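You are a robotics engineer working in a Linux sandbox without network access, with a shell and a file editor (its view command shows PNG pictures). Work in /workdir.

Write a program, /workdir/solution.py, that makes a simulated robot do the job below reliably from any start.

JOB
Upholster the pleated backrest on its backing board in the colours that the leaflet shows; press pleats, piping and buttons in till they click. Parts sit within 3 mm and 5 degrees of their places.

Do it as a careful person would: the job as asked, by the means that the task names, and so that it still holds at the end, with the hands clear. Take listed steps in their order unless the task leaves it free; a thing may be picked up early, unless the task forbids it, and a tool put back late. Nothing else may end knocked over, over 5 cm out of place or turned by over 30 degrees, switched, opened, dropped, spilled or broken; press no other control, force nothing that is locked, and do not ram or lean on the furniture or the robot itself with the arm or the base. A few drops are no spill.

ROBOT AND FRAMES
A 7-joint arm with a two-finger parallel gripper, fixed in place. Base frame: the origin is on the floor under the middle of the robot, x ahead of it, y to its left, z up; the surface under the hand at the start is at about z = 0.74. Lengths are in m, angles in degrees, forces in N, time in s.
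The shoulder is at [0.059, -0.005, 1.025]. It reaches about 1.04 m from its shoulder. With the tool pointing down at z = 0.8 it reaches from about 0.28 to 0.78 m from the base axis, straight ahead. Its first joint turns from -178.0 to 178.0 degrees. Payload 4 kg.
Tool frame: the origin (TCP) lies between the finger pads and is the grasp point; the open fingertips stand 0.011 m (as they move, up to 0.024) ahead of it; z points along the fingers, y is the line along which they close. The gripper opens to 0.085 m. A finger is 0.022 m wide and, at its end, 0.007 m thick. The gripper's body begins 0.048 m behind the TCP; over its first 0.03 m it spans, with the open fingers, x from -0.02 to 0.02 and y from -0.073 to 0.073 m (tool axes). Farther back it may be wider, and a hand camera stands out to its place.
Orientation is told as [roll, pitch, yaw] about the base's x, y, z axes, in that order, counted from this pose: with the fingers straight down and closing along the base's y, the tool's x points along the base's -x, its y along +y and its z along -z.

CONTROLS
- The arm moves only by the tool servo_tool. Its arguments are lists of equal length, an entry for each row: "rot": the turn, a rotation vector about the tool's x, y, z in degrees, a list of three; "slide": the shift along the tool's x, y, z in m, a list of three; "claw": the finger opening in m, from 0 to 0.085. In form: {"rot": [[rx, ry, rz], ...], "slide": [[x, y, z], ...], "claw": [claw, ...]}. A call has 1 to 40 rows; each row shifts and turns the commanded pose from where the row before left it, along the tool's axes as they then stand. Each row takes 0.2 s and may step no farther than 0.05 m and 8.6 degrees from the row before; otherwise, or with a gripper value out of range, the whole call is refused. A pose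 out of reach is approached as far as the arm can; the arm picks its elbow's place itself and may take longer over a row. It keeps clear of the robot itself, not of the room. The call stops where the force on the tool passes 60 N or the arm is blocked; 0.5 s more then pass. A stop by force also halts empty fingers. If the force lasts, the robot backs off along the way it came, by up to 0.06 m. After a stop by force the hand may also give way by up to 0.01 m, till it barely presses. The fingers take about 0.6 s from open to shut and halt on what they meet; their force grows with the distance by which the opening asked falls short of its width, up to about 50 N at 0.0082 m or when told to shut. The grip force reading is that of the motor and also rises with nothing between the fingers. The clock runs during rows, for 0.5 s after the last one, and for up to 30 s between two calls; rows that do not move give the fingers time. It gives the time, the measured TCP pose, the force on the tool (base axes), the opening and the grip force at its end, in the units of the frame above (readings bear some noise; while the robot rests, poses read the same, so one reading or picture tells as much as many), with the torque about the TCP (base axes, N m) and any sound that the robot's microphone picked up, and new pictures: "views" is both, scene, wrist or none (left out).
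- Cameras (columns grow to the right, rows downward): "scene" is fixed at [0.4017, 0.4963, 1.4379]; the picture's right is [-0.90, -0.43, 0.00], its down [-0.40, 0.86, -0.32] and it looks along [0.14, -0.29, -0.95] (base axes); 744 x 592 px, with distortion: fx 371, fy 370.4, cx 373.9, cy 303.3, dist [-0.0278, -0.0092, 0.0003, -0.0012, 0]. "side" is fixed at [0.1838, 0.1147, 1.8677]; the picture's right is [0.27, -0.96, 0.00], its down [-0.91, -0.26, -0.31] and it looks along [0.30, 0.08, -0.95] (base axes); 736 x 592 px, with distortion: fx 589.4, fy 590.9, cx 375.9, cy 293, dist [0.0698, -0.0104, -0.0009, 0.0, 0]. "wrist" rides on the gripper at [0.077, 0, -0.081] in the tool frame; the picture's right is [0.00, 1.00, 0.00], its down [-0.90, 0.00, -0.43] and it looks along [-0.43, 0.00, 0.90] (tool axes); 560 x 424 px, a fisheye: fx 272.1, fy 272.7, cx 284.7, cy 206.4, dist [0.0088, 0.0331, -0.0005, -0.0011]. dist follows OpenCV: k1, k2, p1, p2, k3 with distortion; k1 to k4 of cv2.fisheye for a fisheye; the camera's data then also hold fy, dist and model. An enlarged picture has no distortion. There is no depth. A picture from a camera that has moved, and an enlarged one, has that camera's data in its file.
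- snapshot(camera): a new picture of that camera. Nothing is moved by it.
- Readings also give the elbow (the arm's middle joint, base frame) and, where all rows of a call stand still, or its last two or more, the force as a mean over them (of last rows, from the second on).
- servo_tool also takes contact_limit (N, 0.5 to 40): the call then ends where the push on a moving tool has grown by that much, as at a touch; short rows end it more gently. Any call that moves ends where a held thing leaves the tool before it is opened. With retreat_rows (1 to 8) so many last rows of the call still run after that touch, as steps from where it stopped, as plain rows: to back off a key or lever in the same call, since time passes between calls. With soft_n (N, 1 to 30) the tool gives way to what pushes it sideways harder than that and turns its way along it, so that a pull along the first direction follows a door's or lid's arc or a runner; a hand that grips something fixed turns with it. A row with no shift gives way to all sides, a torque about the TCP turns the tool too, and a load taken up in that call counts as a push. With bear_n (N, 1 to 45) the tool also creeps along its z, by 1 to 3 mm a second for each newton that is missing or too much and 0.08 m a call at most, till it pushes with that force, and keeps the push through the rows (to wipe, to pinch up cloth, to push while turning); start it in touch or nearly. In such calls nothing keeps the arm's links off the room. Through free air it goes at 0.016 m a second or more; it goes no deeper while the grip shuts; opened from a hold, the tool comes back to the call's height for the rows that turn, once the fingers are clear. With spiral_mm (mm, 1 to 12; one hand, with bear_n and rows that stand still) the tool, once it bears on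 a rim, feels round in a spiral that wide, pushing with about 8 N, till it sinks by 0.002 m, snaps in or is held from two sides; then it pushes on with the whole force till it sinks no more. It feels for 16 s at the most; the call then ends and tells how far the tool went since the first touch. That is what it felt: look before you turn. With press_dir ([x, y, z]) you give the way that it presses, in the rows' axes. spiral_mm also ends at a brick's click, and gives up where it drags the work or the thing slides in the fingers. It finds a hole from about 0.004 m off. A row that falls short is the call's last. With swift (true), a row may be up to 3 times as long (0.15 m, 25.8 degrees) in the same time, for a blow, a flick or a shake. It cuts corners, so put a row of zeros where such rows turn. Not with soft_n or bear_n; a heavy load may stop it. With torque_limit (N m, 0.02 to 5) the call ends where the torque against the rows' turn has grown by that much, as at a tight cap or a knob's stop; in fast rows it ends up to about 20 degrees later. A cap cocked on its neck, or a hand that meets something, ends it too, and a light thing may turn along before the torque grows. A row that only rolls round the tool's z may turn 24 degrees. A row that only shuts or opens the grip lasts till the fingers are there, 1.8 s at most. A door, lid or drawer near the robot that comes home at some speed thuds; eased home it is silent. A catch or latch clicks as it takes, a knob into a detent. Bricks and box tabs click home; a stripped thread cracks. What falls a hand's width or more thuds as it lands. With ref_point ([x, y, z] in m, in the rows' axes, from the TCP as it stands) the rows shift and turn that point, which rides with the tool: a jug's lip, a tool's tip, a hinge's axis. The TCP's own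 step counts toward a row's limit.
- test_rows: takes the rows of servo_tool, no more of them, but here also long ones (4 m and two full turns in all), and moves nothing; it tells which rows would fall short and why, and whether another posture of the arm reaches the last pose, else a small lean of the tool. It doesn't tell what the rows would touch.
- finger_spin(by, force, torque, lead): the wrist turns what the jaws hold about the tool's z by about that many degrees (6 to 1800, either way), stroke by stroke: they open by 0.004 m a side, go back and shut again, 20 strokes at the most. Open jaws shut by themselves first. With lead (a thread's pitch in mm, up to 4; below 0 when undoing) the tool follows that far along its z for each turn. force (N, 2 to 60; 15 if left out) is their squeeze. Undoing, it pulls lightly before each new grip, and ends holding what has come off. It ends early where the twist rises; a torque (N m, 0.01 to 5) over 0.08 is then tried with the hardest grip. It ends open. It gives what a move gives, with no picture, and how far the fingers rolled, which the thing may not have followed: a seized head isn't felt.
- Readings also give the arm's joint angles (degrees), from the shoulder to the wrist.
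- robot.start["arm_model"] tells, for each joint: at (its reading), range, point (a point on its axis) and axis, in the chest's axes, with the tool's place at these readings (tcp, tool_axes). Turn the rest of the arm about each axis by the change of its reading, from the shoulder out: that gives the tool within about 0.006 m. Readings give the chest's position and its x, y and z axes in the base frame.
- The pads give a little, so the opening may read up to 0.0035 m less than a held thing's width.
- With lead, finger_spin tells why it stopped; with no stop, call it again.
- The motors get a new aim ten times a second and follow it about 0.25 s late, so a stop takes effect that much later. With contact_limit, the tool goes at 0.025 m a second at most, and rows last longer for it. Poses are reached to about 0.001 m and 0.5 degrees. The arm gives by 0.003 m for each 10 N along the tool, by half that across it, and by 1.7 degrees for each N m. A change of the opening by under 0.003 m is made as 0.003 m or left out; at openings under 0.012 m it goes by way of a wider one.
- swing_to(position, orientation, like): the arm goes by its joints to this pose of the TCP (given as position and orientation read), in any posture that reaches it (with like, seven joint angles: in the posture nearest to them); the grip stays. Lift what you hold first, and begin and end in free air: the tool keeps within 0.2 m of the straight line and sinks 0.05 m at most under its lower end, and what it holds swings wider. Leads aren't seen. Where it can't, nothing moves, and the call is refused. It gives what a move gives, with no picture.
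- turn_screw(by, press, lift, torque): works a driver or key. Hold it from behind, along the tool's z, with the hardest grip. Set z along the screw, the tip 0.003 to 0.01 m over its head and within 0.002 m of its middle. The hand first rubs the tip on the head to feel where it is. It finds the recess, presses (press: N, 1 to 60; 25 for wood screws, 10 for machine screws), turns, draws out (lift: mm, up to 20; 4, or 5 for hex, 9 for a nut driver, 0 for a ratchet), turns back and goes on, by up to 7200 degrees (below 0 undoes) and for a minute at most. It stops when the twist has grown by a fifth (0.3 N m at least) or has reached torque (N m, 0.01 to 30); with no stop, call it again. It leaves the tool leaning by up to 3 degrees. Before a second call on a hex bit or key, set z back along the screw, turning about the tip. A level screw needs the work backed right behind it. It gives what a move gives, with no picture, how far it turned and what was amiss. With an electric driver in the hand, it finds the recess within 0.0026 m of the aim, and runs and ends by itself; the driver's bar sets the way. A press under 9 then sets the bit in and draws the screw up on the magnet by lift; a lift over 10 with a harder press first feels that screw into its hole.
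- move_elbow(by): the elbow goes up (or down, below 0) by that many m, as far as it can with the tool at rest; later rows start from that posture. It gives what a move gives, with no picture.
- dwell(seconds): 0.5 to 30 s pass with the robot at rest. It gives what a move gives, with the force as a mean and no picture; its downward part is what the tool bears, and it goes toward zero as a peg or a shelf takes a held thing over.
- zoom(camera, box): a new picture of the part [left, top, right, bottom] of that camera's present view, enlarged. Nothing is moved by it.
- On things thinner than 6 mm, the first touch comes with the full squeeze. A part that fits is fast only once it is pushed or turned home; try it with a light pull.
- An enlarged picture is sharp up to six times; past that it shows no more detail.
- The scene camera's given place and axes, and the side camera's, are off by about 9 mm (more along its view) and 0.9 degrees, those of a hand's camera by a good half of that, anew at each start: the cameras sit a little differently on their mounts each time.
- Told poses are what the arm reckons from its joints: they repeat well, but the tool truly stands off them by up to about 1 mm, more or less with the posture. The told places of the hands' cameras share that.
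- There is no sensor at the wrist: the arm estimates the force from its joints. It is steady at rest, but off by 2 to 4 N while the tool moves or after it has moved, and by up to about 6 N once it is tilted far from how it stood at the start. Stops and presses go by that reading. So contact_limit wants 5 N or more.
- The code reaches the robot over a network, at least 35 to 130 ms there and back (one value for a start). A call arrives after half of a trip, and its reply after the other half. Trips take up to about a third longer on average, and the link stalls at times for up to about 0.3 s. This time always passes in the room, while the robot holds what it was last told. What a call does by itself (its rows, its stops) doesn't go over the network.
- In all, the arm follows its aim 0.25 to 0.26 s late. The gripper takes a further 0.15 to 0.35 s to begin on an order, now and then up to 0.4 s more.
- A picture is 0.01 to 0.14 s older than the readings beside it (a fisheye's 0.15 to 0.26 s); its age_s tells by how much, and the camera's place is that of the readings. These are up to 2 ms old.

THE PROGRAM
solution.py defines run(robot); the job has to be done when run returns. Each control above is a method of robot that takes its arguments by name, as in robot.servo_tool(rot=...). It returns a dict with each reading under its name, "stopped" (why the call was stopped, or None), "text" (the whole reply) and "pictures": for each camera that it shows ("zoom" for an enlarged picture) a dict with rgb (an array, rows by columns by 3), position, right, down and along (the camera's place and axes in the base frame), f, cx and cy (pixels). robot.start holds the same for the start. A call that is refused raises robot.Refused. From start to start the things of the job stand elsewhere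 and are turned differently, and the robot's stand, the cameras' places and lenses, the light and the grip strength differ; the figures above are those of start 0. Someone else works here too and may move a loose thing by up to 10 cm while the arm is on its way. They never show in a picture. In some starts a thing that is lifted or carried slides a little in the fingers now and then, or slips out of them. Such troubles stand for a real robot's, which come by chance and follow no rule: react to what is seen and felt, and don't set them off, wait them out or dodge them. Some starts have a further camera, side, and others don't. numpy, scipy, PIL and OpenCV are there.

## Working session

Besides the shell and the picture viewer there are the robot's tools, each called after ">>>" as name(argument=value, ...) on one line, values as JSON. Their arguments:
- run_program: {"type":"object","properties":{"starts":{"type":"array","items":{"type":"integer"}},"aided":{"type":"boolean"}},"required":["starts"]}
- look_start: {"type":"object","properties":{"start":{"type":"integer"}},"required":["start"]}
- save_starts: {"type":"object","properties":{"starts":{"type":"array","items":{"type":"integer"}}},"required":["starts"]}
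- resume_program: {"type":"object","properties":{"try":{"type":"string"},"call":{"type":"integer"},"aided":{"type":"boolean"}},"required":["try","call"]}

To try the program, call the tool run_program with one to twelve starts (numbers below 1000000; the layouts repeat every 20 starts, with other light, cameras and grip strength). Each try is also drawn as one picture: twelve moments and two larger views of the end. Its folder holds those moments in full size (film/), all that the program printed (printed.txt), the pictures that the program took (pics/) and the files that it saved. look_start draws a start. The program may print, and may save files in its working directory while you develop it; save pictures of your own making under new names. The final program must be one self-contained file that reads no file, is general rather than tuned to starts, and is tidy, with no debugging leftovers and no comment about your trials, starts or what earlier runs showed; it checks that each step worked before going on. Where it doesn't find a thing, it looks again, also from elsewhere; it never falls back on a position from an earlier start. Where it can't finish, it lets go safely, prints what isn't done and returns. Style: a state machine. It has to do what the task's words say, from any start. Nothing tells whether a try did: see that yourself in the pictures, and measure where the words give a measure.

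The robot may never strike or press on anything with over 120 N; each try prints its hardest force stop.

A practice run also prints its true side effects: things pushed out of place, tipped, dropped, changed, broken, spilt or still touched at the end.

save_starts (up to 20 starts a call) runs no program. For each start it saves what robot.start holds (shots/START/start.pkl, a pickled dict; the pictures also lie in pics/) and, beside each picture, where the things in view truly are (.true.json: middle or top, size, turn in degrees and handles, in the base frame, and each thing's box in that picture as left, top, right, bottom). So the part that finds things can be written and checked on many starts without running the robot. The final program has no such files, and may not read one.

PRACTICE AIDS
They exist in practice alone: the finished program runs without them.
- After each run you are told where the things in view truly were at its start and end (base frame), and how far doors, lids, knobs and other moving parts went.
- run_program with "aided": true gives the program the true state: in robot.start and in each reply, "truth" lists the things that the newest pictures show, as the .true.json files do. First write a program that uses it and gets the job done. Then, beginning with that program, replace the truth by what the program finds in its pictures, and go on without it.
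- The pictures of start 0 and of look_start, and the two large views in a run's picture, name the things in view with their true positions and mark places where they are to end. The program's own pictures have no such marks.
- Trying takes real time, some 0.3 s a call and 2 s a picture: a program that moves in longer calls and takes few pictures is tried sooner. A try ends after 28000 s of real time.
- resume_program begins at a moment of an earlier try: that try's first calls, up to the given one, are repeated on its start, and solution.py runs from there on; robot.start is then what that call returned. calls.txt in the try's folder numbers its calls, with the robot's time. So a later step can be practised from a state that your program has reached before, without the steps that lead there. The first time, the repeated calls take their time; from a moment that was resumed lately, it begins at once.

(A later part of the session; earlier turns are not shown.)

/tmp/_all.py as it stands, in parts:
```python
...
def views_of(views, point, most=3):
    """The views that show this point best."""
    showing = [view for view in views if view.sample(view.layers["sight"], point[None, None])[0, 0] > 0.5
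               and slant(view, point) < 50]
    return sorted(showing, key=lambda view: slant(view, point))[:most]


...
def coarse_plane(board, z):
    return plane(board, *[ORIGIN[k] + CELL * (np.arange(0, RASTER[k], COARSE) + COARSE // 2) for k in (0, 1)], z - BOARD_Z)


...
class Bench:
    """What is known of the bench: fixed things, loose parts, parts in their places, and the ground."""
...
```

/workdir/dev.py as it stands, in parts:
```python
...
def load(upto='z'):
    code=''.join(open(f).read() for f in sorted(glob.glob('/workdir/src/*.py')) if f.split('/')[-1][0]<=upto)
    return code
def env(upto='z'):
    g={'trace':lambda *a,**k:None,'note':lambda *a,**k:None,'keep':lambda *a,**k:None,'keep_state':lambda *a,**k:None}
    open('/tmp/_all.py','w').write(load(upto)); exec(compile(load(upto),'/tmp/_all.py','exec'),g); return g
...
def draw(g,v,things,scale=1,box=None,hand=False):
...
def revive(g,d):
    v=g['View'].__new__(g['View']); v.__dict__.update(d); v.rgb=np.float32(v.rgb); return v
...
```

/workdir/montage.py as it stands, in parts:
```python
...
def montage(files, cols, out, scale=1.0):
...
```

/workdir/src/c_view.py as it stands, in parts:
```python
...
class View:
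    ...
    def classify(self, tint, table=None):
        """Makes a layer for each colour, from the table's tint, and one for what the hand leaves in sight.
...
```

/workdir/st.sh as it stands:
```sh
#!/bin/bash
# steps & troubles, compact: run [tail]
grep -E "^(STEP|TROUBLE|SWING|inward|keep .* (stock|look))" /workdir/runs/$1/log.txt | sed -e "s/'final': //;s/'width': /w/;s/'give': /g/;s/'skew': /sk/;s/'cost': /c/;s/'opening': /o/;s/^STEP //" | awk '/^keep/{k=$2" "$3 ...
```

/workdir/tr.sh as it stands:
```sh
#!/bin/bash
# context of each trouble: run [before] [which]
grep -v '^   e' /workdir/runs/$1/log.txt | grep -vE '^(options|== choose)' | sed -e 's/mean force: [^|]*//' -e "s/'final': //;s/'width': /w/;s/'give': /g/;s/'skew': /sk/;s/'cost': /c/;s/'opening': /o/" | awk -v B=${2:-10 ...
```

>>> run_program(starts=[41,44,45,46,47,48,50,80])

```text
start 41: the program ran to its end; ended at 971 s after 499 calls; force stops 0; side effects: none; picture: runs/031_start41/film.png
truly, at the start (base frame, m): vinyl bolster middle [0.44, -0.443, 0.76], turned -90.0 degrees; vinyl bolster middle [0.445, -0.537, 0.76], turned -89.0 degrees; vinyl pleat middle [0.321, -0.187, 0.758], turned -15.0 degrees; vinyl pleat middle [0.553, 0.09, 0.758], turned -90.0 degrees; vinyl pleat middle [0.395, 0.176, 0.758], turned -90.0 degrees; vinyl pleat middle [0.57, 0.016, 0.758], turned -90.0 degrees; vinyl pleat middle [0.373, 0.102, 0.758], turned -86.0 degrees; tufting button middle [0.346, 0.22, 0.747], turned -105.0 degrees; tufting button middle [0.432, -0.007, 0.747], turned 141.0 degrees; tufting button middle [0.359, 0.009, 0.747], turned 126.0 degrees; tufting button middle [0.554, 0.134, 0.748], turned -22.0 degrees; tufting button middle [0.429, 0.237,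 0.748], turned -163.0 degrees; tufting button middle [0.685, 0.237, 0.747], turned 118.0 degrees; piping strip middle [0.551, -0.722, 0.746], turned -101.0 degrees; piping strip middle [0.566, -0.606, 0.762], turned -90.0 degrees; piping strip middle [0.349, -0.724, 0.746], turned -49.0 degrees
truly, at the end (base frame, m): vinyl bolster middle [0.593, -0.22, 0.772], turned -180.0 degrees; vinyl bolster middle [0.397, -0.22, 0.772], turned -180.0 degrees; vinyl pleat middle [0.495, -0.344, 0.77], turned -90.0 degrees; vinyl pleat middle [0.495, -0.282, 0.77], turned -90.0 degrees; vinyl pleat middle [0.495, -0.22, 0.77], turned -90.0 degrees; vinyl pleat middle [0.495, -0.158, 0.77], turned -90.0 degrees; vinyl pleat middle [0.495, -0.096, 0.77], turned -90.0 degrees; tufting button middle [0.593, -0.12, 0.774], turned -135.0 degrees; tufting button middle [0.593, -0.22, 0.774], turned -155.0 degrees; tufting button middle [0.397, -0.22, 0.774], turned 75.0 degrees; tufting button middle [0.397, -0.32, 0.774], turned -155.0 degrees; tufting button middle [0.593, -0.32, 0.774], turned 133.0 degrees; tufting button middle [0.397, -0.12, 0.774], turned 65.0 degrees; piping strip middle [0.495, -0.251, 0.769], turned -90.0 degrees; piping strip middle [0.495, -0.127, 0.769], turned 90.0 degrees; piping strip middle [0.495, -0.313, 0.769], turned 90.0 degrees
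The leaflet shows: white, teal, blue, teal, white
The backrest is done.

start 44: the program ran to its end; ended at 1008 s after 530 calls; force stops 0; side effects: none; picture: runs/031_start44/film.png
truly, at the start (base frame, m): vinyl bolster middle [0.452, -0.259, 0.76], turned -92.0 degrees; vinyl bolster middle [0.469, -0.339, 0.76], turned -91.0 degrees; vinyl pleat middle [0.314, 0.097, 0.758], turned 168.0 degrees; vinyl pleat middle [0.578, 0.297, 0.758], turned -107.0 degrees; vinyl pleat middle [0.395, 0.376, 0.758], turned -90.0 degrees; vinyl pleat middle [0.57, 0.216, 0.758], turned -90.0 degrees; vinyl pleat middle [0.365, 0.303, 0.758], turned -85.0 degrees; tufting button middle [0.552, 0.463, 0.746], turned 87.0 degrees; tufting button middle [0.467, 0.427, 0.747], turned 137.0 degrees; tufting button middle [0.65, 0.382, 0.747], turned -61.0 degrees; tufting button middle [0.404, 0.246, 0.747], turned 120.0 degrees; tufting button middle [0.421, 0.186, 0.748], turned 123.0 degrees; tufting button middle [0.623, 0.176, 0.75], turned 108.0 degrees; piping strip middle [0.394, -0.548, 0.746], turned -104.0 degrees; piping strip middle [0.566, -0.406, 0.762], turned -90.0 degrees; piping strip middle [0.611, -0.537, 0.746], turned -89.0 degrees
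truly, at the end (base frame, m): vinyl bolster middle [0.594, -0.02, 0.772], turned -180.0 degrees; vinyl bolster middle [0.491, -0.367, 0.76], turned 89.0 degrees; vinyl pleat middle [0.495, -0.144, 0.77], turned 90.0 degrees; vinyl pleat middle [0.495, -0.082, 0.77], turned -90.0 degrees; vinyl pleat middle [0.495, -0.02, 0.77], turned -90.0 degrees; vinyl pleat middle [0.495, 0.042, 0.77], turned -90.0 degrees; vinyl pleat middle [0.495, 0.104, 0.77], turned -90.0 degrees; tufting button middle [0.552, 0.463, 0.746], turned 87.0 degrees; tufting button middle [0.467, 0.427, 0.747], turned 137.0 degrees; tufting button middle [0.65, 0.382, 0.747], turned -61.0 degrees; tufting button middle [0.404, 0.246, 0.748], turned 121.0 degrees; tufting button middle [0.421, 0.186, 0.748], turned 123.0 degrees; tufting button middle [0.623, 0.176, 0.75], turned 108.0 degrees; piping strip middle [0.495, 0.011, 0.769], turned -90.0 degrees; piping strip middle [0.495, 0.073, 0.769], turned -90.0 degrees; piping strip middle [0.495, -0.051, 0.769], turned -90.0 degrees
The leaflet shows: white, teal, blue, teal, white
Setback: the strip slipped out of the fingers
Setback: the hand was stopped on its way: stopped in row 14: the held thing left the tool; the commanded pose is now the measured one
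Setback: the hand was stopped on its way: stopped in row 6: the held thing left the tool; the commanded pose is now the measured one
Setback: no white bolster is in sight
Setback: no white bolster is in sight
Setback: no white bolster is in sight
Setback: no white bolster is in sight
Setback: no white bolster is in sight
Setback: no white bolster is in sight
Setback: no white bolster is in sight
Setback: no white bolster is in sight
Not done: white bolster, blue button, blue button, blue button, blue button, blue button, blue button

start 45: the program ran to its end; ended at 892 s after 489 calls; force stops 0; side effects: none; picture: runs/031_start45/film.png
truly, at the start (base frame, m): vinyl bolster middle [0.449, -0.245, 0.76], turned -87.0 degrees; vinyl bolster middle [0.463, -0.321, 0.76], turned -90.0 degrees; vinyl pleat middle [0.373, 0.221, 0.758], turned -98.0 degrees; vinyl pleat middle [0.591, 0.29, 0.758], turned -92.0 degrees; vinyl pleat middle [0.395, 0.376, 0.758], turned -90.0 degrees; vinyl pleat middle [0.57, 0.216, 0.758], turned -90.0 degrees; vinyl pleat middle [0.395, 0.296, 0.758], turned -90.0 degrees; tufting button middle [0.525, 0.448, 0.747], turned 42.0 degrees; tufting button middle [0.3, 0.372, 0.747], turned 112.0 degrees; tufting button middle [0.569, 0.371, 0.772], turned 43.0 degrees; tufting button middle [0.492, 0.161, 0.753], turned 61.0 degrees; tufting button middle [0.383, 0.432, 0.747], turned 171.0 degrees; tufting button middle [0.656, 0.375, 0.748], turned 72.0 degrees; piping strip middle [0.679, -0.398, 0.746], turned -7.0 degrees; piping strip middle [0.388, -0.51, 0.746], turned -78.0 degrees; piping strip middle [0.605, -0.534, 0.746], turned 94.0 degrees
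truly, at the end (base frame, m): vinyl bolster middle [0.397, -0.021, 0.772], turned 180.0 degrees; vinyl bolster middle [0.593, -0.02, 0.772], turned 180.0 degrees; vinyl pleat middle [0.495, -0.144, 0.77], turned -90.0 degrees; vinyl pleat middle [0.495, -0.082, 0.77], turned -90.0 degrees; vinyl pleat middle [0.495, -0.02, 0.77], turned -90.0 degrees; vinyl pleat middle [0.495, 0.042, 0.77], turned -90.0 degrees; vinyl pleat middle [0.495, 0.104, 0.77], turned -90.0 degrees; tufting button middle [0.397, 0.08, 0.774], turned -76.0 degrees; tufting button middle [0.397, -0.02, 0.774], turned 107.0 degrees; tufting button middle [0.593, 0.08, 0.774], turned 47.0 degrees; tufting button middle [0.593, -0.12, 0.774], turned -105.0 degrees; tufting button middle [0.593, -0.02, 0.774], turned 134.0 degrees; tufting button middle [0.397, -0.12, 0.774], turned -21.0 degrees; piping strip middle [0.495, 0.011, 0.769], turned -90.0 degrees; piping strip middle [0.495, -0.051, 0.769], turned -90.0 degrees; piping strip middle [0.495, -0.113, 0.769], turned 90.0 degrees
The leaflet shows: white, teal, blue, teal, white
The backrest is done.

start 46: the program ran to its end; ended at 965 s after 464 calls; force stops 0; side effects: none; picture: runs/031_start46/film.png
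truly, at the start (base frame, m): vinyl bolster middle [0.511, -0.31, 0.76], turned -87.0 degrees; vinyl bolster middle [0.516, -0.387, 0.76], turned -89.0 degrees; vinyl pleat middle [0.425, 0.159, 0.758], turned -75.0 degrees; vinyl pleat middle [0.623, 0.256, 0.758], turned -86.0 degrees; vinyl pleat middle [0.429, 0.318, 0.758], turned -92.0 degrees; vinyl pleat middle [0.616, 0.146, 0.758], turned -93.0 degrees; vinyl pleat middle [0.445, 0.246, 0.758], turned -90.0 degrees; tufting button middle [0.587, 0.39, 0.747], turned 125.0 degrees; tufting button middle [0.741, 0.183, 0.747], turned 151.0 degrees; tufting button middle [0.66, 0.391, 0.747], turned 34.0 degrees; tufting button middle [0.456, 0.404, 0.746], turned 24.0 degrees; tufting button middle [0.71, 0.381, 0.748], turned -161.0 degrees; tufting button middle [0.543, 0.373, 0.747], turned 121.0 degrees; piping strip middle [0.444, -0.456, 0.762], turned -90.0 degrees; piping strip middle [0.616, -0.456, 0.762], turned -90.0 degrees; piping strip middle [0.582, -0.523, 0.756], turned -93.0 degrees
truly, at the end (base frame, m): vinyl bolster middle [0.447, -0.071, 0.772], turned 180.0 degrees; vinyl bolster middle [0.643, -0.07, 0.772], turned 0.0 degrees; vinyl pleat middle [0.545, -0.194, 0.77], turned -90.0 degrees; vinyl pleat middle [0.545, -0.132, 0.77], turned -90.0 degrees; vinyl pleat middle [0.545, -0.07, 0.77], turned -90.0 degrees; vinyl pleat middle [0.545, -0.008, 0.77], turned -90.0 degrees; vinyl pleat middle [0.545, 0.054, 0.77], turned -90.0 degrees; tufting button middle [0.447, -0.07, 0.774], turned 79.0 degrees; tufting button middle [0.643, -0.17, 0.774], turned 14.0 degrees; tufting button middle [0.447, -0.17, 0.774], turned 79.0 degrees; tufting button middle [0.643, 0.03,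 0.774], turned 105.0 degrees; tufting button middle [0.643, -0.07, 0.774], turned 164.0 degrees; tufting button middle [0.447, 0.03, 0.774], turned 116.0 degrees; piping strip middle [0.545, 0.023, 0.769], turned -90.0 degrees; piping strip middle [0.545, -0.039, 0.769], turned -90.0 degrees; piping strip middle [0.545, -0.101, 0.769], turned -90.0 degrees
The leaflet shows: white, teal, blue, teal, white
The backrest is done.

start 47: the program ran to its end; ended at 974 s after 487 calls; force stops 0; side effects: none; picture: runs/031_start47/film.png
truly, at the start (base frame, m): vinyl bolster middle [0.468, -0.253, 0.76], turned -88.0 degrees; vinyl bolster middle [0.492, -0.348, 0.76], turned -91.0 degrees; vinyl pleat middle [0.322, 0.083, 0.758], turned -15.0 degrees; vinyl pleat middle [0.587, 0.287, 0.758], turned -85.0 degrees; vinyl pleat middle [0.362, 0.393, 0.758], turned -95.0 degrees; vinyl pleat middle [0.57, 0.216, 0.758], turned -90.0 degrees; vinyl pleat middle [0.403, 0.319, 0.758], turned -88.0 degrees; tufting button middle [0.294, 0.309, 0.747], turned 164.0 degrees; tufting button middle [0.666, 0.424, 0.748], turned -33.0 degrees; tufting button middle [0.528, 0.151, 0.754], turned 61.0 degrees; tufting button middle [0.519, 0.451, 0.747], turned 178.0 degrees; tufting button middle [0.362, 0.219, 0.747], turned 146.0 degrees; tufting button middle [0.543, 0.334, 0.748], turned -15.0 degrees; piping strip middle [0.346, -0.535, 0.746], turned -116.0 degrees; piping strip middle [0.566, -0.406, 0.762], turned -90.0 degrees; piping strip middle [0.394, -0.45, 0.762], turned -90.0 degrees
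truly, at the end (base frame, m): vinyl bolster middle [0.397, -0.02, 0.772], turned 180.0 degrees; vinyl bolster middle [0.593, -0.02, 0.772], turned 180.0 degrees; vinyl pleat middle [0.495, -0.144, 0.77], turned -90.0 degrees; vinyl pleat middle [0.495, -0.082, 0.77], turned -90.0 degrees; vinyl pleat middle [0.495, -0.02, 0.77], turned -90.0 degrees; vinyl pleat middle [0.495, 0.042, 0.77], turned -90.0 degrees; vinyl pleat middle [0.495, 0.104, 0.77], turned -90.0 degrees; tufting button middle [0.593, -0.12, 0.774], turned -135.0 degrees; tufting button middle [0.397, -0.02, 0.774], turned -76.0 degrees; tufting button middle [0.593, 0.08, 0.774], turned -107.0 degrees; tufting button middle [0.397, 0.08, 0.774], turned -103.0 degrees; tufting button middle [0.593, -0.02, 0.774], turned -101.0 degrees; tufting button middle [0.397, -0.12, 0.774], turned -76.0 degrees; piping strip middle [0.495, -0.051, 0.769], turned -90.0 degrees; piping strip middle [0.495, 0.073, 0.769], turned -90.0 degrees; piping strip middle [0.495, 0.011, 0.769], turned -90.0 degrees
The leaflet shows: white, teal, blue, teal, white
The backrest is done.

start 48: the program ran to its end; ended at 1180 s after 586 calls; force stops 0; side effects: none; picture: runs/031_start48/film.png
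truly, at the start (base frame, m): vinyl bolster middle [0.466, -0.442, 0.76], turned -90.0 degrees; vinyl bolster middle [0.455, -0.549, 0.76], turned -89.0 degrees; vinyl pleat middle [0.392, 0.011, 0.758], turned -108.0 degrees; vinyl pleat middle [0.601, 0.103, 0.758], turned -98.0 degrees; vinyl pleat middle [0.383, 0.17, 0.758], turned -88.0 degrees; vinyl pleat middle [0.57, 0.016, 0.758], turned -90.0 degrees; vinyl pleat middle [0.406, 0.101, 0.758], turned -86.0 degrees; tufting button middle [0.347, 0.238, 0.747], turned 145.0 degrees; tufting button middle [0.665, 0.235, 0.747], turned -138.0 degrees; tufting button middle [0.608, 0.243, 0.747], turned 51.0 degrees; tufting button middle [0.524, -0.04, 0.748], turned -172.0 degrees; tufting button middle [0.496, 0.184, 0.748], turned -75.0 degrees; tufting button middle [0.685, 0.019, 0.747], turned -55.0 degrees; piping strip middle [0.394, -0.606, 0.762], turned -90.0 degrees; piping strip middle [0.659, -0.546, 0.749], turned 0.0 degrees; piping strip middle [0.361, -0.711, 0.748], turned -90.0 degrees
truly, at the end (base frame, m): vinyl bolster middle [0.592, -0.221, 0.772], turned -180.0 degrees; vinyl bolster middle [0.397, -0.221, 0.772], turned 0.0 degrees; vinyl pleat middle [0.495, -0.344, 0.77], turned -90.0 degrees; vinyl pleat middle [0.495, -0.282, 0.77], turned -90.0 degrees; vinyl pleat middle [0.495, -0.22, 0.77], turned -90.0 degrees; vinyl pleat middle [0.495, -0.158, 0.77], turned -90.0 degrees; vinyl pleat middle [0.495, -0.096, 0.77], turned -90.0 degrees; tufting button middle [0.593, -0.32, 0.774], turned 101.0 degrees; tufting button middle [0.593, -0.12, 0.774], turned -138.0 degrees; tufting button middle [0.397, -0.22, 0.774], turned -105.0 degrees; tufting button middle [0.593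, -0.22, 0.774], turned 142.0 degrees; tufting button middle [0.397, -0.32, 0.774], turned 75.0 degrees; tufting button middle [0.397, -0.12, 0.774], turned 105.0 degrees; piping strip middle [0.495, -0.127, 0.769], turned -90.0 degrees; piping strip middle [0.495, -0.251, 0.769], turned 90.0 degrees; piping strip middle [0.495, -0.313, 0.769], turned 90.0 degrees
The leaflet shows: white, teal, blue, teal, white
Setback: the arm found no way to a pose
Setback: the hand cannot get at a button
The backrest is done.

start 50: the program ran to its end; ended at 1104 s after 561 calls; force stops 0; side effects: none; picture: runs/031_start50/film.png
truly, at the start (base frame, m): vinyl bolster middle [0.514, -0.392, 0.76], turned 80.0 degrees; vinyl bolster middle [0.55, -0.492, 0.76], turned -88.0 degrees; vinyl pleat middle [0.458, 0.076, 0.758], turned -97.0 degrees; vinyl pleat middle [0.633, 0.167, 0.758], turned -90.0 degrees; vinyl pleat middle [0.416, 0.216, 0.758], turned -89.0 degrees; vinyl pleat middle [0.629, 0.086, 0.758], turned -91.0 degrees; vinyl pleat middle [0.445, 0.146, 0.758], turned -90.0 degrees; tufting button middle [0.417, 0.286, 0.748], turned -106.0 degrees; tufting button middle [0.488, 0.298, 0.747], turned 107.0 degrees; tufting button middle [0.665, 0.262, 0.772], turned -90.0 degrees; tufting button middle [0.318, -0.069, 0.742], turned -173.0 degrees; tufting button middle [0.416, 0.001, 0.754], turned 132.0 degrees; tufting button middle [0.646, 0.301, 0.747], turned 168.0 degrees; piping strip middle [0.491, -0.675, 0.746], turned 89.0 degrees; piping strip middle [0.616, -0.556, 0.762], turned -90.0 degrees; piping strip middle [0.357, -0.654, 0.746], turned -153.0 degrees
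truly, at the end (base frame, m): vinyl bolster middle [0.643, -0.171, 0.772], turned 0.0 degrees; vinyl bolster middle [0.447, -0.171, 0.772], turned -180.0 degrees; vinyl pleat middle [0.545, -0.294, 0.77], turned -90.0 degrees; vinyl pleat middle [0.545, -0.232, 0.77], turned -90.0 degrees; vinyl pleat middle [0.545, -0.17, 0.77], turned -90.0 degrees; vinyl pleat middle [0.545, -0.108, 0.77], turned -90.0 degrees; vinyl pleat middle [0.545, -0.046, 0.77], turned -90.0 degrees; tufting button middle [0.643, -0.17, 0.774], turned 151.0 degrees; tufting button middle [0.447, -0.07, 0.774], turned 79.0 degrees; tufting button middle [0.643, -0.07, 0.774], turned -94.0 degrees; tufting button middle [0.447, -0.17, 0.774], turned -135.0 degrees; tufting button middle [0.643, -0.27, 0.774], turned -123.0 degrees; tufting button middle [0.447, -0.27, 0.774], turned -159.0 degrees; piping strip middle [0.545, -0.201, 0.769], turned -90.0 degrees; piping strip middle [0.545, -0.139, 0.769], turned -90.0 degrees; piping strip middle [0.545, -0.077, 0.769], turned 90.0 degrees
The leaflet shows: white, teal, blue, teal, white
Setback: there is no room to put a strip down
The backrest is done.

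start 80: the program ran to its end; ended at 1135 s after 565 calls; force stops 0; side effects: none; picture: runs/031_start80/film.png
truly, at the start (base frame, m): vinyl bolster middle [0.716, -0.005, 0.76], turned -44.0 degrees; vinyl bolster middle [0.788, -0.038, 0.76], turned -45.0 degrees; vinyl pleat middle [0.325, 0.224, 0.758], turned -143.0 degrees; vinyl pleat middle [0.406, 0.471, 0.758], turned -45.0 degrees; vinyl pleat middle [0.206, 0.375, 0.758], turned -49.0 degrees; vinyl pleat middle [0.428, 0.363, 0.758], turned -46.0 degrees; vinyl pleat middle [0.282, 0.347, 0.758], turned -45.0 degrees; tufting button middle [0.456, 0.334, 0.747], turned 148.0 degrees; tufting button middle [0.206, 0.47, 0.747], turned 173.0 degrees; tufting button middle [0.271, 0.578, 0.744], turned -156.0 degrees; tufting button middle [0.243, 0.51, 0.747], turned 124.0 degrees; tufting button middle [0.375, 0.635, 0.748], turned 152.0 degrees; tufting button middle [0.426, 0.559, 0.747], turned -24.0 degrees; piping strip middle [0.861, -0.25, 0.746], turned 127.0 degrees; piping strip middle [0.829, -0.065, 0.749], turned 135.0 degrees; piping strip middle [0.809, -0.181, 0.762], turned -45.0 degrees
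truly, at the end (base frame, m): vinyl bolster middle [0.507, 0.125, 0.772], turned 45.0 degrees; vinyl bolster middle [0.645, 0.264, 0.772], turned -135.0 degrees; vinyl pleat middle [0.664, 0.107, 0.77], turned 135.0 degrees; vinyl pleat middle [0.532, 0.238, 0.77], turned -45.0 degrees; vinyl pleat middle [0.576, 0.195, 0.77], turned -45.0 degrees; vinyl pleat middle [0.62, 0.151, 0.77], turned -45.0 degrees; vinyl pleat middle [0.489, 0.282, 0.77], turned -45.0 degrees; tufting button middle [0.575, 0.335, 0.774], turned 99.0 degrees; tufting button middle [0.646, 0.264, 0.774], turned 149.0 degrees; tufting button middle [0.436, 0.196, 0.774], turned 151.0 degrees; tufting button middle [0.716, 0.193, 0.774], turned 139.0 degrees; tufting button middle [0.578, 0.055, 0.774], turned 23.0 degrees; tufting button middle [0.507, 0.125, 0.774], turned 61.0 degrees; piping strip middle [0.554, 0.216, 0.769], turned 135.0 degrees; piping strip middle [0.598, 0.173, 0.769], turned 135.0 degrees; piping strip middle [0.51, 0.26, 0.769], turned -45.0 degrees
The leaflet shows: white, teal, blue, teal, white
The backrest is done.
```

```bash
cd /workdir && ./tr.sh 031_start44 9 2 170; ./tr.sh 031_start44 12 3 170; ./st.sh 031_start44 24 | head -14; cat t25.py; cat v/mc_strip11.txt | tail -30
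```

```text
--- 2
== grip
   > t571.7 [0.6639, -0.4793, 0.8148] [0.0, -14.8, 0.0] F[0.3, 1.4, 0.7] gap 0.0472 q[-42, 72, 4, 26, -14, 71, -134] 
   > t574.4 [0.6628, -0.4792, 0.7655] [0.0, -14.8, 0.0] F[1.8, -0.3, 1.9] gap 0.0472 q[-42, 74, 4, 30, -15, 66, -133] 
   > t575.9 [0.6633, -0.4793, 0.7667] [-0.1, -14.9, 0.0] F[1.3, -0.5, 0.7] gap 0.0336 q[-42, 74, 4, 30, -15, 66, -133] 
   > t577.7 [0.663, -0.4795, 0.8209] [0.0, -14.9, 0.0] F[2.0, 0.5, -0.5] gap 0.0336 q[-42, 71, 4, 26, -15, 72, -134] 
keep 41 hand 577.7
in hand strip [[[-0.06, -0.478, -0.049], [1.3, 0.4, -0.8], [32.4, 1.0]], [[-2.9, -0.5, 1.4], [4.1, 2.4, -1.7], [33.8, 1.0]]]
== carry
   > t582.6 [0.4893, -0.4226, 0.8221] [-16.2, -14.4, 105.8] F[2.9, 0.4, 0.9] gap 0.0 q[-65, 60, -25, 59, 1, 70, -26] stopped in row 14: the held thing left the tool; the 
TROUBLE the hand was stopped on its way: stopped in row 14: the held thing left the tool; the commanded pose is now the measured one
--- 3
refit bolster [-1.4, 0.4, 0.0] up [0.003, 0.0, 1.0] z 0.7601 [[27.3, 1.0], [24.2457, 0.988]]
STEP 8 place bolster [0.469, -0.339, 0.76] {w0.05, g0.005, True, sk0, c0.0, o0.064} [0.0, 0.0, -1.0]
== grip
   > t702.4 [0.4688, -0.3399, 0.8089] [-0.1, 0.0, 179.0] F[0.3, 0.9, 0.9] gap 0.0644 q[-35, 44, 9, 87, -8, 49, 46] 
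   > t704.1 [0.4695, -0.3396, 0.7869] [-0.1, 0.0, 179.0] F[0.2, -0.6, 1.0] gap 0.0644 q[-35, 47, 9, 88, -9, 47, 46] 
   > t706.3 [0.4695, -0.3395, 0.7873] [-0.1, 0.1, 179.0] F[0.6, 1.4, 1.5] gap 0.05 q[-35, 46, 9, 88, -9, 46, 46] 
   > t708.1 [0.4692, -0.3397, 0.8422] [0.0, 0.0, 179.0] F[0.0, 0.0, -3.2] gap 0.05 q[-34, 42, 9, 85, -8, 54, 45] 
keep 48 hand 708.1
in hand bolster [[[-0.003, 0.029, -0.142], [0.2, 0.3, -0.1], [9.1, 0.5]], [[-0.004, 0.026, -0.734], [0.2, 0.3, -0.1], [9.1, 0.5]]]
holes [[-0.182, -0.048, -0.001]]
== carry
   > t710.7 [0.5149, -0.2231, 0.8481] [0.0, 0.0, 147.5] F[0.0, 0.0, -0.2] gap 0.0 q[-15, 39, 18, 91, -14, 52, 5] stopped in row 6: the held thing left the tool; the comma
TROUBLE the hand was stopped on its way: stopped in row 6: the held thing left the tool; the commanded pose is now the measured one
9 push strip [0.527, -0.48, 0.746] {} [0.0, 0.0, -1.0] @39 look 542.4
9 place strip [0.601, -0.48, 0.746] {w0.0328, g0.0035, True, sk0, c0.8307, o0.0468} [0.259, 0.001, -0.966] @40 look 569.4
TROUBLE the hand was stopped on its way: stopped in row 14: the held thing left the tool; the commanded pose is now the measured one
42 stock 612.0
9 place strip [0.523, -0.49, 0.752] {w0.033, g0.0035, True, sk0, c0.0112, o0.047} [0.0, 0.0, -1.0] @43 look 637.1
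8 place bolster [0.469, -0.339, 0.76] {w0.05, g0.005, True, sk0, c0.0, o0.064} [0.0, 0.0, -1.0] @47 look 699.7
TROUBLE the hand was stopped on its way: stopped in row 6: the held thing left the tool; the commanded pose is now the measured one
49 stock 736.4
8 place bolster [0.452, -0.255, 0.76] {w0.05, g0.005, True, sk0, c0.0003, o0.064} [0.0, 0.0, -1.0] @50 look 753.0
TROUBLE no white bolster is in sight
54 stock 811.4
TROUBLE no white bolster is in sight
55 stock 843.4
TROUBLE no white bolster is in sight
# montage of kept views: run:k:j ...
import dev,pickle,glob,sys
globals().update(dev.env('j')); from montage import montage
ims=[]
for a in sys.argv[2:]:
    run,k,j=a.split(':'); d=pickle.load(open(glob.glob(f'runs/{run}/k{int(k):03d}_*.pkl')[0],'rb')); v=dev.revive(globals(),d['views'][int(j)])
    t=Thing(*d['part'][:3])
    if d['held'] is not None: t=t.at(d['tool']@d['held'])
    im=dev.draw(globals(),v,[t])
    if v.fisheye:
        c=np.clip(v.project(t.centre).astype(int),110,np.array(im.shape[1::-1])-110); im=cv2.resize(im[c[1]-110:c[1]+110,c[0]-110:c[0]+110],(560,560),interpolation=cv2.INTER_CUBIC)
    cv2.putText(im,a[-9:],(5,25),0,.8,(0,0,255),2); ims.append(im)
montage(ims,int(sys.argv[1]),'v/w.png',.6)
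(2, 4, 21) 10s ..p push(31,-460>111,-460)p
(14, 4, 26) 11s ..p push(31,-460>111,-460)p
(11, 16, 27) 41s .p push(-63,-461>-143,-462). push(-83,-528>-83,-519)p
(0, 1, 32) 14s ppp push(-146,-504>-152,-480).
(17, 13, 36) 25s ... push(97,-522>93,-502).
(1, 4, 37) 37s .. park(w33s-30c5.3) push(31,-460>146,-461) park(w33s-15c4.5)
(11, 18, 38) 50s .pp push(-61,-521>-59,-506)p
(19, 4, 39) 14s ... push(31,-460>111,-460).
(12, 0, 40) 8s ... parkbolster(w50s0c0.0)p
(3, 4, 41) 10s ... push(31,-460>111,-460).
(17, 0, 47) 23s .. push(129,-515>129,-494). parkbolster(w50s0c0.0)p
(6, 3, 48) 14s ... push(84,-496>76,-483).
(0, 19, 49) 41s .p park(w33s30c7.1) push(65,-501>60,-481)p
(1, 9, 50) 39s ... park(w33s-30c5.5)
(16, 13, 51) 34s ... push(97,-522>93,-502).
(9, 0, 53) 14s ... parkbolster(w50s0c0.0)p
(3, 16, 54) 16s ... push(-63,-461>-143,-462).
(0, 6, 56) 28s .pp push(-74,-521>-73,-512).
(15, 3, 59) 20s ... push(84,-496>76,-483).
(9, 0, 60) 21s ... parkbolster(w50s0c0.0)p
(0, 16, 61) 56s .p push(-63,-461>-143,-462). push(-83,-528>-83,-519)p
(0, 9, 62) 24s .pp park(w33s-30c6.7)
(8, 2, 63) 16s ... push(25,-497>24,-476)p
(19, 3, 65) 11s ... push(84,-496>78,-489).
(14, 0, 69) 26s .. push(129,-515>127,-499). parkbolster(w50s0c0.0)p
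(8, 16, 70) 13s ..p push(-63,-461>-143,-462).
(10, 3, 71) 25s .. push(-62,-480>-66,-471). push(84,-496>75,-478)p
(13, 0, 73) 6s ..p parkbolster(w50s0c0.0)p
(18, 4, 78) 8s ... push(31,-460>111,-460).
0 of 80 [] 1207
```

View /workdir/runs/031_start44/film.png

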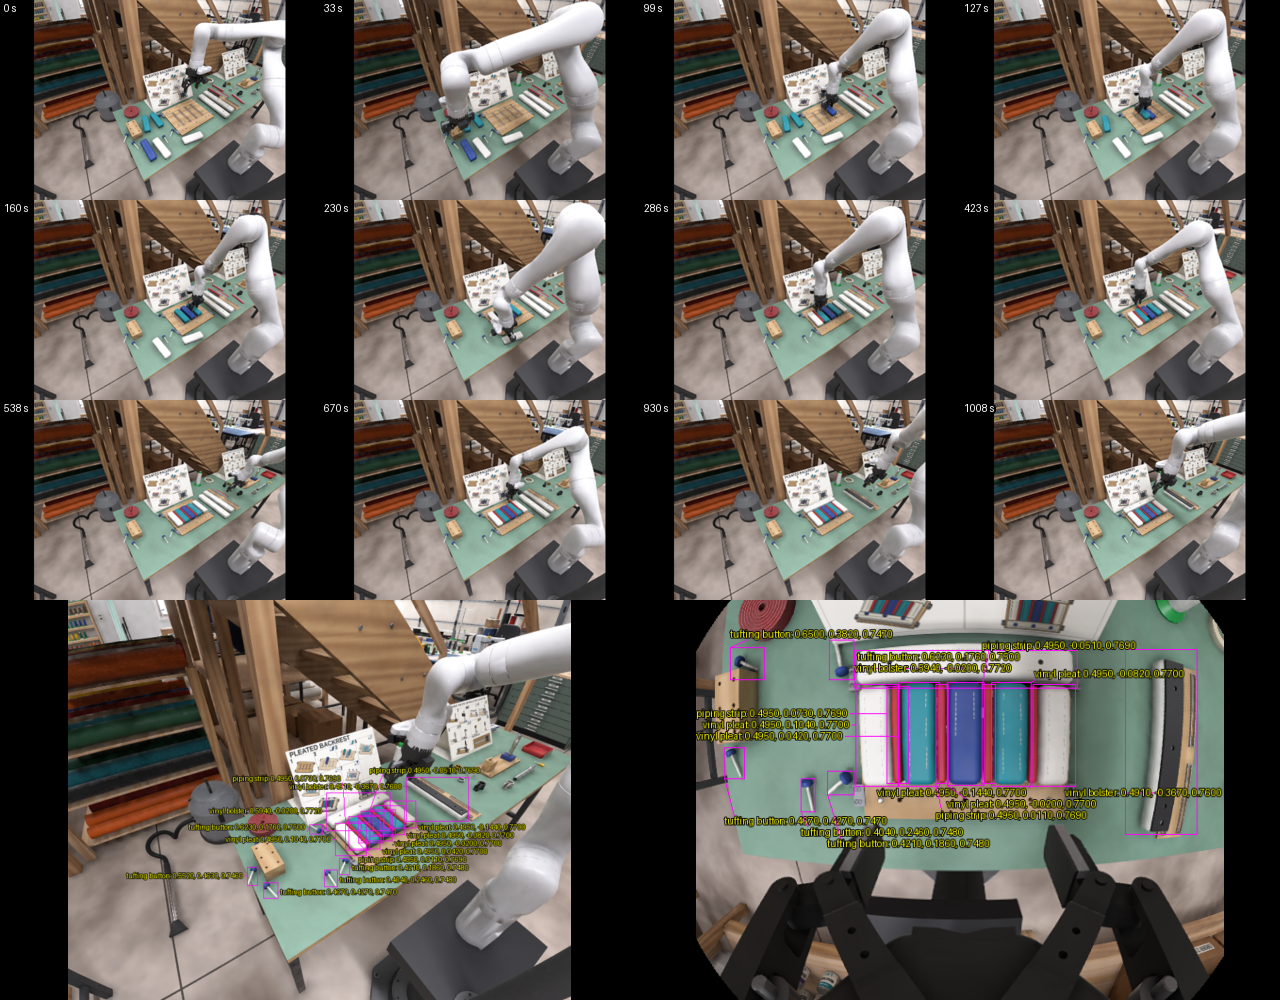

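```bash
cd /workdir && cat > t35.py <<'E'
import dev,pickle,glob,sys
globals().update(dev.env('j')); from montage import montage
run,k=sys.argv[1],int(sys.argv[2]); P=np.array(eval(sys.argv[3]))
d=pickle.load(open(glob.glob(f'runs/{run}/k{k:03d}_*.pkl')[0],'rb')); V=[dev.revive(globals(),v) for v in d['views']]
b=Bench(d['frame']); b.table=d['table']; pts=coarse_plane(b.frame,.74)[b.table]
for v in V: v.classify(d['tint'],pts)
ims=[]
for v in views_of(V,P,3):
    ims.append(dev.draw(globals(),v,[]))
for v in views_of(V,P,3):
    L=v.layers; im=np.zeros(v.rgb.shape)
    for c,col in dict(white=(255,255,255),green=(0,120,0),grey=(0,140,255),wood=(40,80,140),red=(0,0,255),blue=(255,0,0),teal=(200,200,0)).items():
        if c in L: im=np.maximum(im,L[c][...,None]*col)
    ims.append(np.uint8(im))
print(list(L)); montage(ims,3,'v/w.png',.9)
E
python3 t35.py 031_start44 54 "[0.491,-0.367,0.77]"; cat src/c_view.py
```

```text
['green', 'wood', 'white', 'grey', 'blue', 'teal', 'red', 'sight']
# ---------------------------------------------------------------------------------------------
# Pictures
# ---------------------------------------------------------------------------------------------

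CAMERA_ON_TOOL = frame_from([0.077, 0, -0.081], Y, [-0.43, 0, 0.903])


class View:
    """One picture with its camera; for the hand camera also the tool's pose and the finger gap."""

    def __init__(self, picture, tool=None, gap=None):
        self.rgb = np.asarray(picture["rgb"], np.float32)
        self.told = pose(picture["position"] if tool is None else (tool @ CAMERA_ON_TOOL)[:3, 3],
                         np.column_stack([picture[k] for k in ("right", "down", "along")]))
        self.focal = np.array([picture["f"], picture.get("fy", picture["f"])])
        self.centre = np.array([picture["cx"], picture["cy"]])
        self.lens = np.r_[picture.get("dist", []), np.zeros(5)][:5]
        self.fisheye = picture.get("model") == "fisheye"
        self.tool, self.gap, self.camera = tool, gap, self.told
        self.layers = {}

    def remount(self, mount):
        """Corrects the hand camera's place by its mounting error, a pose in the tool's frame."""
        self.camera = self.tool @ mount @ inverse(self.tool) @ self.told

    def project(self, points):
        """Pixel (column, row) of each point; far outside the picture for points that it cannot show."""
        seen = (np.asarray(points, float) - self.camera[:3, 3]) @ self.camera[:3, :3]
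        k, off = self.lens, np.hypot(seen[..., 0], seen[..., 1]) + 1e-12
        angle = np.arctan2(off, seen[..., 2])
        if self.fisheye:
            a2 = angle ** 2
            radius = angle * (1 + a2 * (k[0] + a2 * (k[1] + a2 * (k[2] + a2 * k[3]))))
        else:
            radius = np.tan(np.minimum(angle, 1.0))
            radius = radius * (1 + k[0] * radius ** 2 + k[1] * radius ** 4)
        pixels = seen[..., :2] * (radius / off)[..., None] * self.focal + self.centre
        return np.where((angle < (1.15 if self.fisheye else 1.0))[..., None], pixels, -1e4)

    def sample(self, layer, points, outside=0.0):
        """The values of a per-pixel layer where these points (rows x columns x 3) are seen."""
        pixels = self.project(points).astype(np.float32)
        return cv2.remap(layer, pixels, None, cv2.INTER_LINEAR, borderValue=[outside] * 4)

    def shows(self, points, border=2):
        pixels = self.project(points)
        return np.all((pixels > border) & (pixels < np.array(self.rgb.shape[1::-1]) - border), -1)

    def cover(self, clouds, grow):
        """A layer that is 1 wherever one of these convex clouds of points is seen, grown by some pixels."""
        layer = np.zeros(self.rgb.shape[:2], np.uint8)
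        for cloud in clouds:
            pixels = self.project(cloud)
            pixels = pixels[np.abs(pixels).max(1) < 5000]
            if len(pixels) > 2:
                cv2.fillConvexPoly(layer, cv2.convexHull(pixels.round().astype(np.int32)), 1)
        return np.float32(cv2.dilate(layer, disc(grow)))

    def classify(self, tint, table=None):
        """Makes a layer for each colour, from the table's tint, and one for what the hand leaves in sight.
        Off the table, given as points on it, only what is brighter than the floor counts as white."""
        rgb = cv2.GaussianBlur(self.rgb, (0, 0), 0.7)
        red, blue = np.moveaxis(np.float32(chroma(rgb) - tint), -1, 0)
        light, lit = rgb[..., 1], ramp(rgb.max(-1), 18, 32)
        green = ramp(np.hypot(red, blue), 0.14, 0.08) * lit
        wood = ramp(red, 0.2, 0.32) * ramp(blue, 0, -0.08) * ramp(red, 0.95, 0.75) * lit
        known = light[green + wood > 0.8]
        level = np.percentile(known, 60) if len(known) > 0.02 * light.size else 130
        plain = np.maximum(ramp(np.hypot(red - 0.22, blue - 0.1), 0.16, 0.08), ramp(rgb.min(-1), 215, 240))
        white = ramp(light / level, 0.55, 0.95)
        if table is not None:
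            off = self.cover([table], 0) + green == 0
            floor = np.percentile(light[off], 85) if off.sum() > 500 else level
            white = np.where(off, ramp(light / floor, 1.03, 1.18), white)
        hand = self.cover([apply(self.tool, piece) for piece in finger_pieces(self.gap)], self.focal[0] / 90)
        self.layers = {
            "green": green, "wood": wood,
            "white": np.float32(plain * white),
            "grey": plain * ramp(light / level, 0.25, 0.45) * ramp(light / level, 1.45, 1.25),
            "blue": ramp(blue, 0.22, 0.42) * ramp(red, -0.45, -0.25) * lit,
            "teal": ramp(red, -0.12, -0.42) * ramp(blue, 0, 0.1) * lit,
            "red": ramp(red, 0.5, 0.85) * ramp(blue, -0.2, -0.05) * lit,
            "sight": (1 - hand) * np.float32(ndimage.maximum_filter(self.rgb.max(-1), 5) > 6)}

    def admit_shade(self):
        """Lets steps in brightness count as edges too, for things in the hand's shadow."""
        self.layers["light"] = 1.5 * np.log(cv2.GaussianBlur(self.rgb, (0, 0), 1).mean(-1) + 15)


def ramp(values, zero, one):
    return np.clip((values - zero) / (one - zero), 0, 1)


def disc(radius):
    return cv2.getStructuringElement(cv2.MORPH_ELLIPSE, (2 * int(radius) + 1,) * 2)


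def plane(frame, xs, ys, z=0.0):
    """A raster of points in the frame's plane at height z."""
    return apply(frame, grid(xs, ys, [z])[:, :, 0])


def chroma(rgb):
    """The logarithms of red over green and blue over green, which shade leaves much as they are."""
    logs = np.log(rgb + 5)
    return logs[..., ::2] - logs[..., 1:2]


def commonest(colours, red_range, blue_range):
    """The commonest chroma within these ranges, or None if there is hardly any."""
    counts, reds, blues = np.histogram2d(*colours.T, bins=40, range=[red_range, blue_range])
    if counts.sum() < 0.01 * len(colours) + 1:
        return None
    i, j = np.unravel_index(ndimage.gaussian_filter(counts, 1.5).argmax(), counts.shape)
    near = np.linalg.norm(colours - [reds[i], blues[j]], axis=1) < 0.06
    return np.median(colours[near], 0)


def table_chroma(views):
    pixels = np.concatenate([cv2.blur(view.rgb, (3, 3))[::3, ::3].reshape(-1, 3) for view in views])
    return commonest(chroma(pixels[pixels[:, 1] > 60]), (-0.45, -0.1), (-0.3, 0.03))
```

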